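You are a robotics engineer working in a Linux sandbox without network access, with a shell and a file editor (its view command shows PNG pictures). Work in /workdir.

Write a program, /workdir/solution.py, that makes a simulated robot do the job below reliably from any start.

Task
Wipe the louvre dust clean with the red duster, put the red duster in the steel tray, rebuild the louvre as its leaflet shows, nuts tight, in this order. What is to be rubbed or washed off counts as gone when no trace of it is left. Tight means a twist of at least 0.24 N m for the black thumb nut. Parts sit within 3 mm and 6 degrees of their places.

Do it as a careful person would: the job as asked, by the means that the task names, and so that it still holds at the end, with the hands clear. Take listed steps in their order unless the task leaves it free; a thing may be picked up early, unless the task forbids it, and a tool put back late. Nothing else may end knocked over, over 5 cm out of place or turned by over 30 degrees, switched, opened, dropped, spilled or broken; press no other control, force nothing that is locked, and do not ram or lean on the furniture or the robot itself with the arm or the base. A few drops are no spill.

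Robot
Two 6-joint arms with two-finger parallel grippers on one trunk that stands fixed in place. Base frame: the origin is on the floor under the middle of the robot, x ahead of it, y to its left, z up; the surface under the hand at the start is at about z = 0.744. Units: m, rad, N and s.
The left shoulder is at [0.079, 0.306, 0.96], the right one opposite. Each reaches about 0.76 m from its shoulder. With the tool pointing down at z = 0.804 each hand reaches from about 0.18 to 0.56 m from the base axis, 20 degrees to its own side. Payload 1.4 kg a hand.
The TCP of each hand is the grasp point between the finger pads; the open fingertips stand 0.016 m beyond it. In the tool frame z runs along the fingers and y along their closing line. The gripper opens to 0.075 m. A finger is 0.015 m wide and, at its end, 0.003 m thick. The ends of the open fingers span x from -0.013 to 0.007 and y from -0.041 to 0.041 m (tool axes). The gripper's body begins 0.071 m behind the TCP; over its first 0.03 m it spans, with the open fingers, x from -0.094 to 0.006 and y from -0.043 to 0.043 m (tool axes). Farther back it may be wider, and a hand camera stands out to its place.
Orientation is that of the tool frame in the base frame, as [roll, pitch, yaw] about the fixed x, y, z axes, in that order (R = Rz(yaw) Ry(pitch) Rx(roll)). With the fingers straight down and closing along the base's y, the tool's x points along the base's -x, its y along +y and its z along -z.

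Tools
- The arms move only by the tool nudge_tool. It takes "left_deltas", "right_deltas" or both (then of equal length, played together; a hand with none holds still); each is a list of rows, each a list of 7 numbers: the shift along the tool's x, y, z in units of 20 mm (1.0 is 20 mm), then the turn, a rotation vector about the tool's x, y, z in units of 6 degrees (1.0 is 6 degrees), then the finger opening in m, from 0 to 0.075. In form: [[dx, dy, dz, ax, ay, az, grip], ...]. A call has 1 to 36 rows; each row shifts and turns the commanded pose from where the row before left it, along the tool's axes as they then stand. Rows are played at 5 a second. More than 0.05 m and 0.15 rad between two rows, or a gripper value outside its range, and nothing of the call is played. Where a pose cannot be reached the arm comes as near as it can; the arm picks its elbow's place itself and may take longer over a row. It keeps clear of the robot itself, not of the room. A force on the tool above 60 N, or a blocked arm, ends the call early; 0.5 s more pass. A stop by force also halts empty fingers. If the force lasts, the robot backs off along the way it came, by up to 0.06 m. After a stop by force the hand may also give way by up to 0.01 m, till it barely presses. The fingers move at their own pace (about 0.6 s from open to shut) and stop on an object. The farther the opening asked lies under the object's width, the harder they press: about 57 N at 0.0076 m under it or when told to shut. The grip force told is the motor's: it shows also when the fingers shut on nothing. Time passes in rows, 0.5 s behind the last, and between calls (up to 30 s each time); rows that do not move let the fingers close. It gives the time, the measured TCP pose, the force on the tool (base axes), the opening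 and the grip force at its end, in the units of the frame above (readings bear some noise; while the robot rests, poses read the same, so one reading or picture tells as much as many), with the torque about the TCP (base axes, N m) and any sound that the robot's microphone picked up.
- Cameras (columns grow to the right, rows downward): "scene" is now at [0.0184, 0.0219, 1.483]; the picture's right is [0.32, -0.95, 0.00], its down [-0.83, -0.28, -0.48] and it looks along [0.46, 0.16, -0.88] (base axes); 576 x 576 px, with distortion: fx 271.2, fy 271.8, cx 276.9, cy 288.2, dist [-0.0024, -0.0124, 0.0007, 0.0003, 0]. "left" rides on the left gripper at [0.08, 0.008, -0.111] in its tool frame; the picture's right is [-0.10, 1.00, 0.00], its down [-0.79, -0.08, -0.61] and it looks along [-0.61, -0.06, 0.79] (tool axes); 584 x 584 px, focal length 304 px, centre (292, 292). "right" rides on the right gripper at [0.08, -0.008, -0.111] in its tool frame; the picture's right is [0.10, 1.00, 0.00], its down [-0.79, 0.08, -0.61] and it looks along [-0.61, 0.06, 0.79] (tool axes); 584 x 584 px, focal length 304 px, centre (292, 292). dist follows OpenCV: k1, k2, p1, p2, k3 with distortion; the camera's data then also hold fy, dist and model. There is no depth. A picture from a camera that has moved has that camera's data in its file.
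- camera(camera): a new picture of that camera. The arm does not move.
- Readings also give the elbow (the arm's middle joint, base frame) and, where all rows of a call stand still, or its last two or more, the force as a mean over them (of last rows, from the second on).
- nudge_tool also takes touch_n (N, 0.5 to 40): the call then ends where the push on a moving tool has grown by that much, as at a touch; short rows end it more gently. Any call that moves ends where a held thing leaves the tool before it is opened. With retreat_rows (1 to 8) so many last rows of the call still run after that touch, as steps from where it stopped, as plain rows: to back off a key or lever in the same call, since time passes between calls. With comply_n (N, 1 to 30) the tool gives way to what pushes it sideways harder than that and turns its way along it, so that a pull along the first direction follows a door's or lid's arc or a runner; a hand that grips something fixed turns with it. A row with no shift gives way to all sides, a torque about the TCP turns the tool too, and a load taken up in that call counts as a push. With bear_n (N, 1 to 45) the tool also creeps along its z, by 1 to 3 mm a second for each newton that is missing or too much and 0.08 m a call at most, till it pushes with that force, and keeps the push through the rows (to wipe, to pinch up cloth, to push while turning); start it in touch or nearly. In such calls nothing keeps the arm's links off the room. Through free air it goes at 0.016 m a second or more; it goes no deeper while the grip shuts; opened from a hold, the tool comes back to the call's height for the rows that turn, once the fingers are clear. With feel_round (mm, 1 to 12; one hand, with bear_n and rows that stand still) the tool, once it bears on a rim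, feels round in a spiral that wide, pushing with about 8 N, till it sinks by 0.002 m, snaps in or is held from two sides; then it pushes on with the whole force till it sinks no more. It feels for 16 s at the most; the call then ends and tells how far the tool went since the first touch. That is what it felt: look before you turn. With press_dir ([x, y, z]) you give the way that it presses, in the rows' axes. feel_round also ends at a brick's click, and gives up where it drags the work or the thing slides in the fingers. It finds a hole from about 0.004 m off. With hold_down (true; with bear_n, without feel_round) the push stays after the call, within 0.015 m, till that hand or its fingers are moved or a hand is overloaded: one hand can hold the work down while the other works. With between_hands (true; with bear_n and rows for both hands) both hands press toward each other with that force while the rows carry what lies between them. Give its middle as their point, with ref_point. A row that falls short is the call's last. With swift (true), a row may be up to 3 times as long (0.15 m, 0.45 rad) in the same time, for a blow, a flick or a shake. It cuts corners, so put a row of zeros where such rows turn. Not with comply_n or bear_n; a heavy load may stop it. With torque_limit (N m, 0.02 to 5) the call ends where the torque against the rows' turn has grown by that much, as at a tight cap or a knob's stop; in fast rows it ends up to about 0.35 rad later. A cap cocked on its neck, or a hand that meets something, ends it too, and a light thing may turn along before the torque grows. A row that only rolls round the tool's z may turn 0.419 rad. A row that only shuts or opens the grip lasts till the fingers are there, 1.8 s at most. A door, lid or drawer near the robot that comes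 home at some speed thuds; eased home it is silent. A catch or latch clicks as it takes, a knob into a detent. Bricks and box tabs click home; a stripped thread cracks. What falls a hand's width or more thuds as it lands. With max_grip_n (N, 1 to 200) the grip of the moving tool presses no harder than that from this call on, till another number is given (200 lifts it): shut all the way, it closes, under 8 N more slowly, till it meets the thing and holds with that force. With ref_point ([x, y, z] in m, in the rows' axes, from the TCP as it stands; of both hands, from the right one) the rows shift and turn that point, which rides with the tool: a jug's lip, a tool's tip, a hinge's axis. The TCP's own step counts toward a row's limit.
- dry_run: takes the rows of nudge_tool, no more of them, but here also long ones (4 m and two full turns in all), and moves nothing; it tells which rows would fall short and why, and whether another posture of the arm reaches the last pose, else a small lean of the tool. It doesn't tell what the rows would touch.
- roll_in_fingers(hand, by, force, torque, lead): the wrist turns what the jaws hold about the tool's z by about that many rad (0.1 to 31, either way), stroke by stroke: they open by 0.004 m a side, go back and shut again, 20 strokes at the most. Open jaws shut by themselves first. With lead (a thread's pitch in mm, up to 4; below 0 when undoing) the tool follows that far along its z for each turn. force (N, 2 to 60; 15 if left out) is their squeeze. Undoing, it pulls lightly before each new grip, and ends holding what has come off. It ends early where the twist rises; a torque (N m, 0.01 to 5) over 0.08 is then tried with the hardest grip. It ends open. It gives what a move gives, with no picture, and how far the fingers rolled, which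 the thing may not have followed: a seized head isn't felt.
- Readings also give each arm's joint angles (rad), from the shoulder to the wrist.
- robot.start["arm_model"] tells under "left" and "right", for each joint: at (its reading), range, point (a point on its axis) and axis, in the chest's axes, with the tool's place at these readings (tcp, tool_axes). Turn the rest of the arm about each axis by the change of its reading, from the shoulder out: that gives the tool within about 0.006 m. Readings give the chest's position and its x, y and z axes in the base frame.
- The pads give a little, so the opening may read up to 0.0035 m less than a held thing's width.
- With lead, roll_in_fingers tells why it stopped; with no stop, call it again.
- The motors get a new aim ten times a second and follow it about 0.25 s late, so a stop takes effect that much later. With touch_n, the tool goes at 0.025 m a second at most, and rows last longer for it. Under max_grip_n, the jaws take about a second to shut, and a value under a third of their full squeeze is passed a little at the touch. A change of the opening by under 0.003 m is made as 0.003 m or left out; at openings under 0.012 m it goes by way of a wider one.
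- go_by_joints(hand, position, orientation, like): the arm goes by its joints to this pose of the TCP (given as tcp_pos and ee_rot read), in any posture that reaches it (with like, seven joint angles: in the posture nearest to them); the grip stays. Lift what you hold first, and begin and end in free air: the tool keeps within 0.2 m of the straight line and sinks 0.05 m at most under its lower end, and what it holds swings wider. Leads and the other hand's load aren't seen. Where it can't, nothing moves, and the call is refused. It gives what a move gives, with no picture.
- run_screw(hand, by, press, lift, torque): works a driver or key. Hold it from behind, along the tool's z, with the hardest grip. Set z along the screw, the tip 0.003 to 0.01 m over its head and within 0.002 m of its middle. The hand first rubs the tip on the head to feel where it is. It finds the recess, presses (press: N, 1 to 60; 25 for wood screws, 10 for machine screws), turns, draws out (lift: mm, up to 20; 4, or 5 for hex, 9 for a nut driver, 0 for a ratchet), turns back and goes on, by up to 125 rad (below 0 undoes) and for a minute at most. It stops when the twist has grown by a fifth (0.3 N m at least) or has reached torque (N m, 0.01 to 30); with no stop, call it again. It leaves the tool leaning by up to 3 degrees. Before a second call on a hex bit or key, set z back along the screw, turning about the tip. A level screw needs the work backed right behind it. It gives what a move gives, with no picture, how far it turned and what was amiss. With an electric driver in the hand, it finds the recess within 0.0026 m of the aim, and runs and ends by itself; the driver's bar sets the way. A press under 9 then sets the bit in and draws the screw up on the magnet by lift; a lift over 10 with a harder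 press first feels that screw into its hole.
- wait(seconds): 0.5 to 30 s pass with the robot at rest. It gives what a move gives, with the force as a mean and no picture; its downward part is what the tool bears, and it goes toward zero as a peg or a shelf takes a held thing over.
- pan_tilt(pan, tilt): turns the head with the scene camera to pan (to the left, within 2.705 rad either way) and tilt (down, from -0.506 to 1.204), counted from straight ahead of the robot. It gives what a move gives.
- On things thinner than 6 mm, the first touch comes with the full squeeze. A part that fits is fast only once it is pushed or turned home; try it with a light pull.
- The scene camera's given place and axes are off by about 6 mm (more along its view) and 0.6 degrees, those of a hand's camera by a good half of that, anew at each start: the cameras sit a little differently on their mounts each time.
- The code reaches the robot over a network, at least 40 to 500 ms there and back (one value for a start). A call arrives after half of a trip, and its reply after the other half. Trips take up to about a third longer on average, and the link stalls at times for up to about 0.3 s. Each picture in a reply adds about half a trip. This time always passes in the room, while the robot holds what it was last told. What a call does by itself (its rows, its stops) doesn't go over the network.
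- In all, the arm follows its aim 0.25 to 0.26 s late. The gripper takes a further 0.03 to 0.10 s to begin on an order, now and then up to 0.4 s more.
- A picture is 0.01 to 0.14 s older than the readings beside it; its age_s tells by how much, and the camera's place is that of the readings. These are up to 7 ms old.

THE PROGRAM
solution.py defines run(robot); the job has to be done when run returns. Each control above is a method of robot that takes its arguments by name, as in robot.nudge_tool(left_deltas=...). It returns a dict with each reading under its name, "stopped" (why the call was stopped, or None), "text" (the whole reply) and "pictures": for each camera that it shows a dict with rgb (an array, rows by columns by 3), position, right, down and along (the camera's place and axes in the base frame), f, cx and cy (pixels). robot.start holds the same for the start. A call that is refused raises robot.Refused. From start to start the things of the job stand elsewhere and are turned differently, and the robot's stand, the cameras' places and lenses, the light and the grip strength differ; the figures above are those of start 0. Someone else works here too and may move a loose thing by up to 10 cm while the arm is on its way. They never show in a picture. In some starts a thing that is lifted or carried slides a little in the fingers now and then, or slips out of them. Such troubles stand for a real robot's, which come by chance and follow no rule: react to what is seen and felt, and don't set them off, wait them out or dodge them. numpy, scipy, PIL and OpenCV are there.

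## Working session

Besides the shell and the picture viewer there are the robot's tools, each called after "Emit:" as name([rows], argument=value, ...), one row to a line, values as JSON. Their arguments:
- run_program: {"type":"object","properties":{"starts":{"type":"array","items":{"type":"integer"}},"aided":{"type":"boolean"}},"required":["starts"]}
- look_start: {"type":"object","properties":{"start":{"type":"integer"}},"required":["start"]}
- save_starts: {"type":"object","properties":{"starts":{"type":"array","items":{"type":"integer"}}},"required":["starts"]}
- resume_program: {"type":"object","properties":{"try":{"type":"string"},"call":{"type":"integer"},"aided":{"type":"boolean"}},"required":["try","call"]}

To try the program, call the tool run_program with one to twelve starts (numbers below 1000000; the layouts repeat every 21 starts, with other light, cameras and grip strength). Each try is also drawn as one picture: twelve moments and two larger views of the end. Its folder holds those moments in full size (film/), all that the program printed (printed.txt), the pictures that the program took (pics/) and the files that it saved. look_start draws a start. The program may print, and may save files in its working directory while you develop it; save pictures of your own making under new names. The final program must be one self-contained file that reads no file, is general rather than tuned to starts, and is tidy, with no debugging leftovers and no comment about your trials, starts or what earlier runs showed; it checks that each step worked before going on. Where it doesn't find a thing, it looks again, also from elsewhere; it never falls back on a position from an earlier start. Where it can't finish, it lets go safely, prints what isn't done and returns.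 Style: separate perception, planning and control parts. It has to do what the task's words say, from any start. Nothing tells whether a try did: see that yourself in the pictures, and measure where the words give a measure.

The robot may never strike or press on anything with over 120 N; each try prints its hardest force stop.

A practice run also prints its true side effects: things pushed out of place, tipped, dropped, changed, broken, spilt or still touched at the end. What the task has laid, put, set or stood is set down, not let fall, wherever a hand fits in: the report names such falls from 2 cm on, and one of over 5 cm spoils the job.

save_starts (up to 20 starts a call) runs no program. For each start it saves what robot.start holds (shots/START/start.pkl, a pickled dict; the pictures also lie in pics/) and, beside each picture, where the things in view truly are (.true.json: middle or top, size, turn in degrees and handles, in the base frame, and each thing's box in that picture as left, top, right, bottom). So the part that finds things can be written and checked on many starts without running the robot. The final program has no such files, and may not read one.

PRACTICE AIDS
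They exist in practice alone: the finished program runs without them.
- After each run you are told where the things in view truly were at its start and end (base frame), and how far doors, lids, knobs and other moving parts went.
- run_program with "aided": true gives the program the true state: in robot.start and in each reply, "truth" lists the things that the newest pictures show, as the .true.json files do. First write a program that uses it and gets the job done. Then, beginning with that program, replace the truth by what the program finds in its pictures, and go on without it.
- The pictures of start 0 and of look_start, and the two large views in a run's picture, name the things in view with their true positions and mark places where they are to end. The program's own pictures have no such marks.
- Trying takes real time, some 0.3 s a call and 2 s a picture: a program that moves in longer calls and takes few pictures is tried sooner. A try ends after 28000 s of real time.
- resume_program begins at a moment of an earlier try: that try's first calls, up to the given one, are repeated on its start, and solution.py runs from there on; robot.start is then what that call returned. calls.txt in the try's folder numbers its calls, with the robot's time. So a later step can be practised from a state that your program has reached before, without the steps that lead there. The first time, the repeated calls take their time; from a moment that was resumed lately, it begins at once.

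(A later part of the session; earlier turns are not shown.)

```bash
cd /workdir && python - <<'E'
import sys;sys.path.insert(0,'dev')
from ed import *
sub('20',('NUT = Nut("thumb nut", ["dark"], (24, 24, 13))','NUT = Nut("thumb nut", ["dark"], (23.2, 23.2, 13))'))
sub('60',('''    def tall_blocks(self):''','''    def tall_blocks(self, without=()):'''),
 ('return walls + self.leaflet + self.idle_arm + [self.platform]','return walls + self.leaflet + [self.platform] + [block for block in self.idle_arm if block not in without]'),
 ('return self.tall_blocks() + self.low_blocks(without)','return self.tall_blocks(without) + self.low_blocks(without)'),
 ('self.distance(wrist, self.tall_blocks(), 0.12)','self.distance(wrist, self.tall_blocks(without), 0.12)'))
sub('65',('    flat = tools.reshape(-1, 4, 4)\n','    flat, without = tools.reshape(-1, 4, 4), [*without, *room.idle_arm]\n'),
 ('depth=16, room=18, force=30','depth=21, room=18, force=200'),('room=15, force=45','room=15, force=200'),('room=14, force=50','room=14, force=200'),('room=12, force=20','room=12, force=35'))
cut('50','def find_tray','def find_duster','''def find_tray(picture, area):
    """The tray's pose, or None. Of all that has its size, it alone is smooth inside, or else holds the duster."""
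    view = TopView(picture, TABLE + 0.012, area, 0.004)
    length, width = TRAY.size[:2] / 2 / MM
    roughness = norm(np.dstack(np.gradient(np.log(cv2.GaussianBlur(view.read(picture.tone("light")), (0, 0), 0.7) + 10))))
    roughness[ndimage.binary_dilation(view.read(picture.colour("red")) > 0.5, iterations=2)] = 0
    for place in view.matches(picture.colour("steel") + 0.7 * picture.colour("red"), [(-length, length, -width, width)],
                              [(-length - 16, length + 16, -width - 16, width + 16)], span(88, 4) * DEG, 0.3, (100, 100), 4):
        floor = (np.abs(apply(inv(place), view.points)[..., :2]) < 0.3 * TRAY.size[:2]).all(-1)
        steel = picture.share_of("steel", view.points[TRAY.box(place).distance(view.points) < 0.001])
        if view.seen[floor].mean() > 0.6 and np.median(roughness[floor & view.seen]) < 0.04 and steel and steel > 0.15:
            return raised(place, TABLE + TRAY.size[2] - view.z)
    return None


''')
cut('50','def seated_place',None,'''def seated_place(picture, part, goal, stuck, tones, screens):
    """Where a part is seen that should be in its seat, though either end may have stuck at that height; or None."""
    sunk = [Box(raised(block.middle, block.half[2] - 0.005), 2 * block.half) for block in FRAME_BLOCKS]
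    doubt = spread((0.5, min(0.003 / part.size[0] / DEG, 1), 0.25), (0.5, 0.4, 3))
    results = []
    for near, far in set(itertools.product((0, stuck), repeat=2)):
        place = goal @ pose([0, 0, (near + far) / 2], rot_about(1, (near - far) / part.size[0]))
        fit = Fit(picture, part, place, doubt, screens=sunk + screens, tones=tones)
        results.append((fit.share - 0.08 * (near + far > 0), fit))
    fit = max(results, key=lambda result: result[0])[1]
    return fit.place if fit.share > 0.4 and fit.seen > 0.2 * fit.total else None
''')
cut('85','class Seat:','class Fitter:','''class Seat:
    """How a kind of part goes into its place. Lengths are in mm, and heights count from where the part ends."""

    def __init__(self, part, tones, clear, entry, sweep, rest=0, play=0.7, leads_with=0, pitch=0, shown_at=0):
        self.part, self.tones, self.pitch, self.sweep = part, tones, pitch * DEG, np.array(sweep) * MM
        self.clear, self.entry, self.rest, self.play, self.shown_at = np.array([clear, entry, rest, play, shown_at]) * MM
        self.key = pose([leads_with * MM, 0, -part.size[2]])


SEATS = {seat.part: seat for seat in (
    Seat(VANE, ["light", "yellow"], clear=26, entry=22, sweep=(7, 3.5), play=1.1, shown_at=15),
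    Seat(BAR, ["dark", "blue"], clear=8, entry=8, sweep=(4.5, 3.5), shown_at=-14),
    Seat(STRIP, ["blue", "dark"], clear=20, entry=20, sweep=(3.5, 3.5), leads_with=-148.5, pitch=-1.5),
    Seat(NUT, ["dark"], clear=14, entry=13.5, sweep=(3.5, 3.5), rest=5.5))}


''')
sub('85',('    AFTER_RELEASE = [(ahead, aside, up) for up in (70, 100) for ahead in (-15, 10) for aside in (-50, 50)]',
 '    AFTER_RELEASE = np.array([(ahead, aside, up) for aside in (100, 70, 40) for up in (60, 90) for ahead in (-15, 10, -45)])'),
 ('''        picture = self.workplace.picture(arm)
        place = arm.tool @ self.in_hand
''','''        picture = self.workplace.picture(arm)
        if not self.holding:
            raise Trouble(f"the {part.name} has slipped out of the fingers")
        place = arm.tool @ self.in_hand
'''),
 ('apply(self.in_hand, part.skin()))\n','apply(self.in_hand, part.skin() - self.SAG * UP))\n'),
 ('    BEFORE_GRASP =','    SAG = 0.012\n    BEFORE_GRASP ='),('max(height + 0.02, 0.045)','max(height + 0.02, 0.055)'))
cut('85','    def insert(self):','    def swing_onto_far_stud','''    def insert(self):
        """Works the part into its seat. Tells whether it has gone in far enough to be let go."""
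        arm, seat = self.grasp.arm, SEATS[self.grasp.thing.part]
        self.carry(seat.clear + 0.012)
        key, hold = self.grasp.goal @ seat.key, inv(self.in_hand @ seat.key)
        entering = key @ pose(rotation=rot_about(1, seat.pitch)) @ hold
        arm.poise(raised(entering, seat.clear + 0.004), place_of(inv(hold)), seat.play)
        if not (self.work_down(entering, seat.entry - 0.009, 0.0035) or seat.part is BAR or self.is_caught(entering, place_of(inv(hold)))):
            return False
        if seat.part is STRIP:
            return self.swing_onto_far_stud(key, hold)
        if seat.part is not BAR:
            self.work_down(key @ hold, seat.rest - 0.003, 0.0075, (1,))
        return self.holding

    def work_down(self, tool, height, allowance, widths=(1, 1.4, 1.8)):
        """Presses down to a height above a pose; where the part stays higher, it feels round in ever wider spirals."""
        arm, sweep = self.grasp.arm, SEATS[self.grasp.thing.part].sweep
        angles, shares = np.arange(20) * np.pi / 4, np.r_[np.linspace(0.5, 1, 16), 0.8, 0.6, 0.3, 0]
        spiral = (shares[:, None] * np.c_[np.cos(angles), np.sin(angles)] * sweep) @ self.grasp.goal[:3, :2].T
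        for width in (0, *widths):
            if width:
                arm.play(arm.led(shifted(tool, width * spiral + max(height, arm.miss(tool)[5] - 0.005) * UP)))
            arm.press(raised(tool, height))
            if arm.miss(tool)[5] < height + allowance:
                return True
        return False

    def is_caught(self, tool, point):
        """Whether the seat keeps a point of the part from moving sideways. A part that has slid in the fingers is in sooner."""
        arm, places = self.grasp.arm, []
        tool, aside = raised(tool, arm.miss(tool)[5] + 0.001), 0.008 * self.grasp.goal[:3, 1]
        for side in (1, -1, 0):
            arm.press(shifted(tool, side * aside), step=0.004)
            places.append(apply(arm.tool, [point])[0])
        return norm(places[0] - places[1]) < 0.007

''')
cut('85','    def sits_right','class NutDriver','''    def sits_right(self, arm, thing, rest=0.0):
        """Looks at a part from both sides, and takes it for fitted if it is down in its seat."""
        seat, tool, sights = SEATS[thing.part], raised(arm.tool, -0.04), []
        screens = [other.box() for other in self.room.things if other.fitted and other is not thing]
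        for side in (1, -1):
            self.workplace.travel(arm, lookout(self.room, arm.calibration, tool, self.AFTER_RELEASE * [1, side, 1]), grip=Hand.OPEN)
            seen = seated_place(self.workplace.picture(arm), thing.part, raised(thing.place, rest),
                                0 if thing.part is NUT else seat.clear, seat.tones, screens)
            sights += [] if seen is None else [seen]
        if not sights:
            self.room.things.remove(thing)
            return False
        seen, ends = blend(sights[0], sights[-1], np.array([0.5]))[0], np.outer([-0.5, 0.5], [thing.part.size[0], 0, 0])
        thing.fitted = bool((apply(seen, ends)[:, 2] - thing.place[2, 3]).max() < rest + max(0.004, seat.clear / 4))
        if not thing.fitted:
            thing.place = seen
        return thing.fitted


''')
sub('85',('self.workplace.overview([DUSTER])','self.workplace.overview([DUSTER, TRAY])'))
sub('80',('view = picture if part is DUSTER else','view = picture if part is DUSTER else'))
sub('90',('''        if not self.room.all_of(TRAY):
            raise Trouble("the tray is not to be found")
        tray = self.room.all_of(TRAY)[0]
''','''        self.workplace.find({TRAY: 1})
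        if not self.room.all_of(TRAY):
            raise Trouble("the tray is not to be found")
        tray = self.room.all_of(TRAY)[0]
'''),('''        if not any(cloth.lies_in(tray) for cloth in self.room.all_of(DUSTER)):''','''        if not self.room.all_of(TRAY):
            self.room.things.append(tray)
        if not any(cloth.lies_in(self.room.all_of(TRAY)[0]) for cloth in self.room.all_of(DUSTER)):'''),
('''        if self.fitter.holding:
            self.fitter.put_back()''','''        self.recover()
        if self.fitter.holding:
            self.fitter.put_back()'''))
sub('dev/job.py',('''wrap_method(Fitter,'sits_right',lambda s,r,a,t,*x:LOG('sits',r,FT(),TRUE''','''wrap_method(Fitter,'is_caught',lambda s,r,*a:LOG('caught',r))
_H={}
def _slid(a,r,rep):
    j=_H.get('job');f=j and getattr(j,'fitter',None)
    if not(f and f.grasp and f.grasp.arm is a and f.in_hand is not None): return
    P=f.grasp.thing.part;c=apply(a.tool@f.in_hand,[[0,0,-P.size[2]/2]])[0]
    if _H.get('g') is not f.grasp: _H.update(g=f.grasp,p=None,lost=False)
    if not f.holding and a.opening<P.size[1] and not _H['lost']: LOG('  LOST',P.name,a.opening,(c*1000).round());_H['lost']=True
    ts=sorted([(apply(j.workplace.base,[t['centre']])[0],t) for t in rep.get('truth',[]) if P.name in t['name'] and 'centre' in t],key=lambda x:norm(x[0]-c))[:1]
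    if ts and norm(ts[0][0]-c)<0.06 and f.holding:
        p=apply(inv(a.tool),[ts[0][0]-_OFF(j.workplace)])[0];p=apply(inv(f.grasp.hold@pose()) if 0 else f.grasp.hold,[p])[0]
        if _H['p'] is None: _H['p']=p
        elif norm(p-_H['p'])>0.0035: LOG('  SLID',P.name.split()[-1],((p-_H['p'])*1000).round(),'tilt',ts[0][1].get('tilt'),'h',round(c[2]*1000));_H['p']=p
def _OFF(c):
    TRUE(c,'',0*UP) if not hasattr(c,'Fi') else 0
    return -apply(c.Fi@inv(c.base),[[0,0,0]])[0] if hasattr(c,'Fi') else 0
wrap_method(Arm,'take',_slid)
wrap_method(Fitter,'sits_right',lambda s,r,a,t,*x:LOG('sits',r,TRUE'''),
("_wrapf('route'","_wrapf('seated_place',lambda r,p,P,g,*a:LOG('  seen',r is not None and (untwist(inv(g)@r)*SC)[[1,5]].round(1)))\n_wrapf('route'"),
("        job.run();","""        _H['job']=job
        job.run()
        while 'GOON' in globals() and len(job.steps)>1 and job.workplace: LOG('SKIPPED',job.steps.pop(0)[0]);job.run()
        """))
sub('sm',("TROUBLE|","TROUBLE|SLID|LOST|SKIPPED|caught|"))
sub('dev/log.py',("if p[2]<-0.008 and o[1][2]<-0.008:","if p[2]<-0.008 and o[1][2]<-0.008 and not(abs(p[0])<.03 and abs(p[1])<.14 and 'vane' in t['name']):"))
E
grep -n "def blend" -A6 src/10_geometry.py; cd dev; python t10.py "range(20)"; python t11.py "range(20)" 2>&1 | cut -c1-150
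```

```text
80:def blend(A, B, shares):
81-    turn = rotvec(A[:3, :3].T @ B[:3, :3])
82-    return pose(place_of(A) + np.outer(shares, place_of(B) - place_of(A)), A[:3, :3] @ rot(np.outer(shares, turn)))
83-
84-
85-def grid(*ranges):
86-    return [axis.ravel() for axis in np.meshgrid(*ranges, indexing="ij")]
0 3.9 [0, 1, 0, 5, 1, 4] | 1 3.8 [0, 0, 0, 1, 1, 3] | 2 4.2 [0, 0, 2, 8, 0, 4] | 3 4.3 [0, 0, 2, 6, 1, 4] | 4 4.0 [0, 0, 2, 5, 1, 4] | 5 3.8 [1, 0, 0, 6, 1, 4] | 6 3.8 [0, 0, 2, 9, 1, 4] | 7 4.3 [0, 0, 0, 7, 1, 3] | 8 4.0 [0, 1, 0, 1, 1, 2] | 9 4.2 [0, 1, 1, 7, 1, 4] | 10 3.9 [0, 1, 0, 3, 1, 3] | 11 4.1 [0, 0, 2, 8, 1, 4] | 12 4.1 [0, 0, 1, 2, 1, 4] | 13 4.2 [0, 0, 2, 9, 1, 4] | 14 3.6 [0, 1, 0, 2, 1, 3] | 15 3.2 [0, 0, 1, 6, 1, 1] | 16 3.8 [0, 0, 0, 5, 1, 4] | 17 4.0 [0, 0, 1, 2, 0, 2] | 18 3.7 [0, 0, 0, 3, 1, 4] | 19 4.2 [0, 0, 0, 4, 1, 4] | 0 0.8/0.1/0.4 0.2/-/0.0 |l2.4 l2.4 l5.5
1 2.3/0.2/1.3 -/-/0.1 |l2.3 l2.3 ?
2 0.6/0.2/1.0 0.0/-/0.0 |l1.2 l2.3 l2.6
3 1.4/0.2/1.0 0.2/-/0.0 |r1.2 l2.3 l2.3
4 -/-/- 0.1/0.9/0.0 |r3.3 l-(0.6) l1.6
5 0.1/0.0/0.1 1.0/-/0.0 |l1.8 l2.5 l6.7
6 -/4.9/- 0.0/0.6/0.0 |r1.7 l2.1 l1.5
7 -/0.4/- 0.1/1.1/0.0 |l0.5 l1.8 l2.9
8 -/0.3/0.5 0.1/-/0.0 |r1.4 l2.2 l2.4
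9 0.8/0.0/0.1 0.8/-/0.0 |l1.0 l2.4 l-(4.2)
10 1.5/0.3/1.0 0.0/-/0.0 |l4.7 l2.3 l3.3
11 0.6/0.1/0.5 0.4/-/0.0 |l3.5 l2.3 l2.2
12 -/1.5/- 3.1/5.1/0.1 |l1.8 l1.8 l1.5
13 -/2.3 0.0/0.3 |r0.5 l1.8 l1.6
14 0.4/0.1/0.2 1.4/-/0.0 |l1.3 l2.4 l2.6
15 -/0.8/- 0.1/1.1/0.0 |l2.1 l1.8 l1.6
16 2.3/0.1/1.2 0.2/-/0.0 |l3.5 l2.2 l2.0
17 -/3.9/- 0.2/1.1/0.0 |r2.6 l1.9 l1.5
18 -/0.4/- 0.2/0.8/0.0 |l0.2 l1.8 l1.5
19 0.5/0.0/0.7 0.6/-/0.0 |l1.0 l2.2 l2.1
```

```bash
cd /workdir/dev; cat > t13.py <<'E'
from dv import *
for run,ns in (('019_start13',(5,78,95)),('019_start0',(5,42,)),('019_start4',(5,48,)),('019_start9',(5,48,))):
  room=state(run,[int(f.split('state')[1][:-4]) for f in glob.glob(f'/workdir/runs/{run}/state*.pkl') if f.endswith(('state5.pkl','state44.pkl'))][0]).room
  for r in data(run)['pics']:
    if r['n'] in ns:
        p=getpic(run,r);T=find_tray(p.without(room.all_but(TRAY)),room.table);print(run,r['n'],T is not None and ((place_of(T)*1000).round(),round(yaw_of(T)/DEG)))
E
python t13.py; cd ..; python dev/build.py log.py job.py "GOON=1"
```

```text
019_start13 5 (array([  36., -464.,  -14.]), 20)
019_start13 78 (array([  36., -464.,  -14.]), 20)
019_start13 95 (array([  32., -476.,  -14.]), 20)
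019_start0 5 (array([  12., -436.,  -14.]), 0)
019_start0 42 (array([  12., -440.,  -14.]), 0)
019_start4 5 (array([   8., -468.,  -14.]), 12)
019_start4 48 (array([   8., -472.,  -14.]), 12)
019_start9 5 (array([ -12., -452.,  -14.]), 8)
019_start9 48 (array([ -12., -448.,  -14.]), 8)
```

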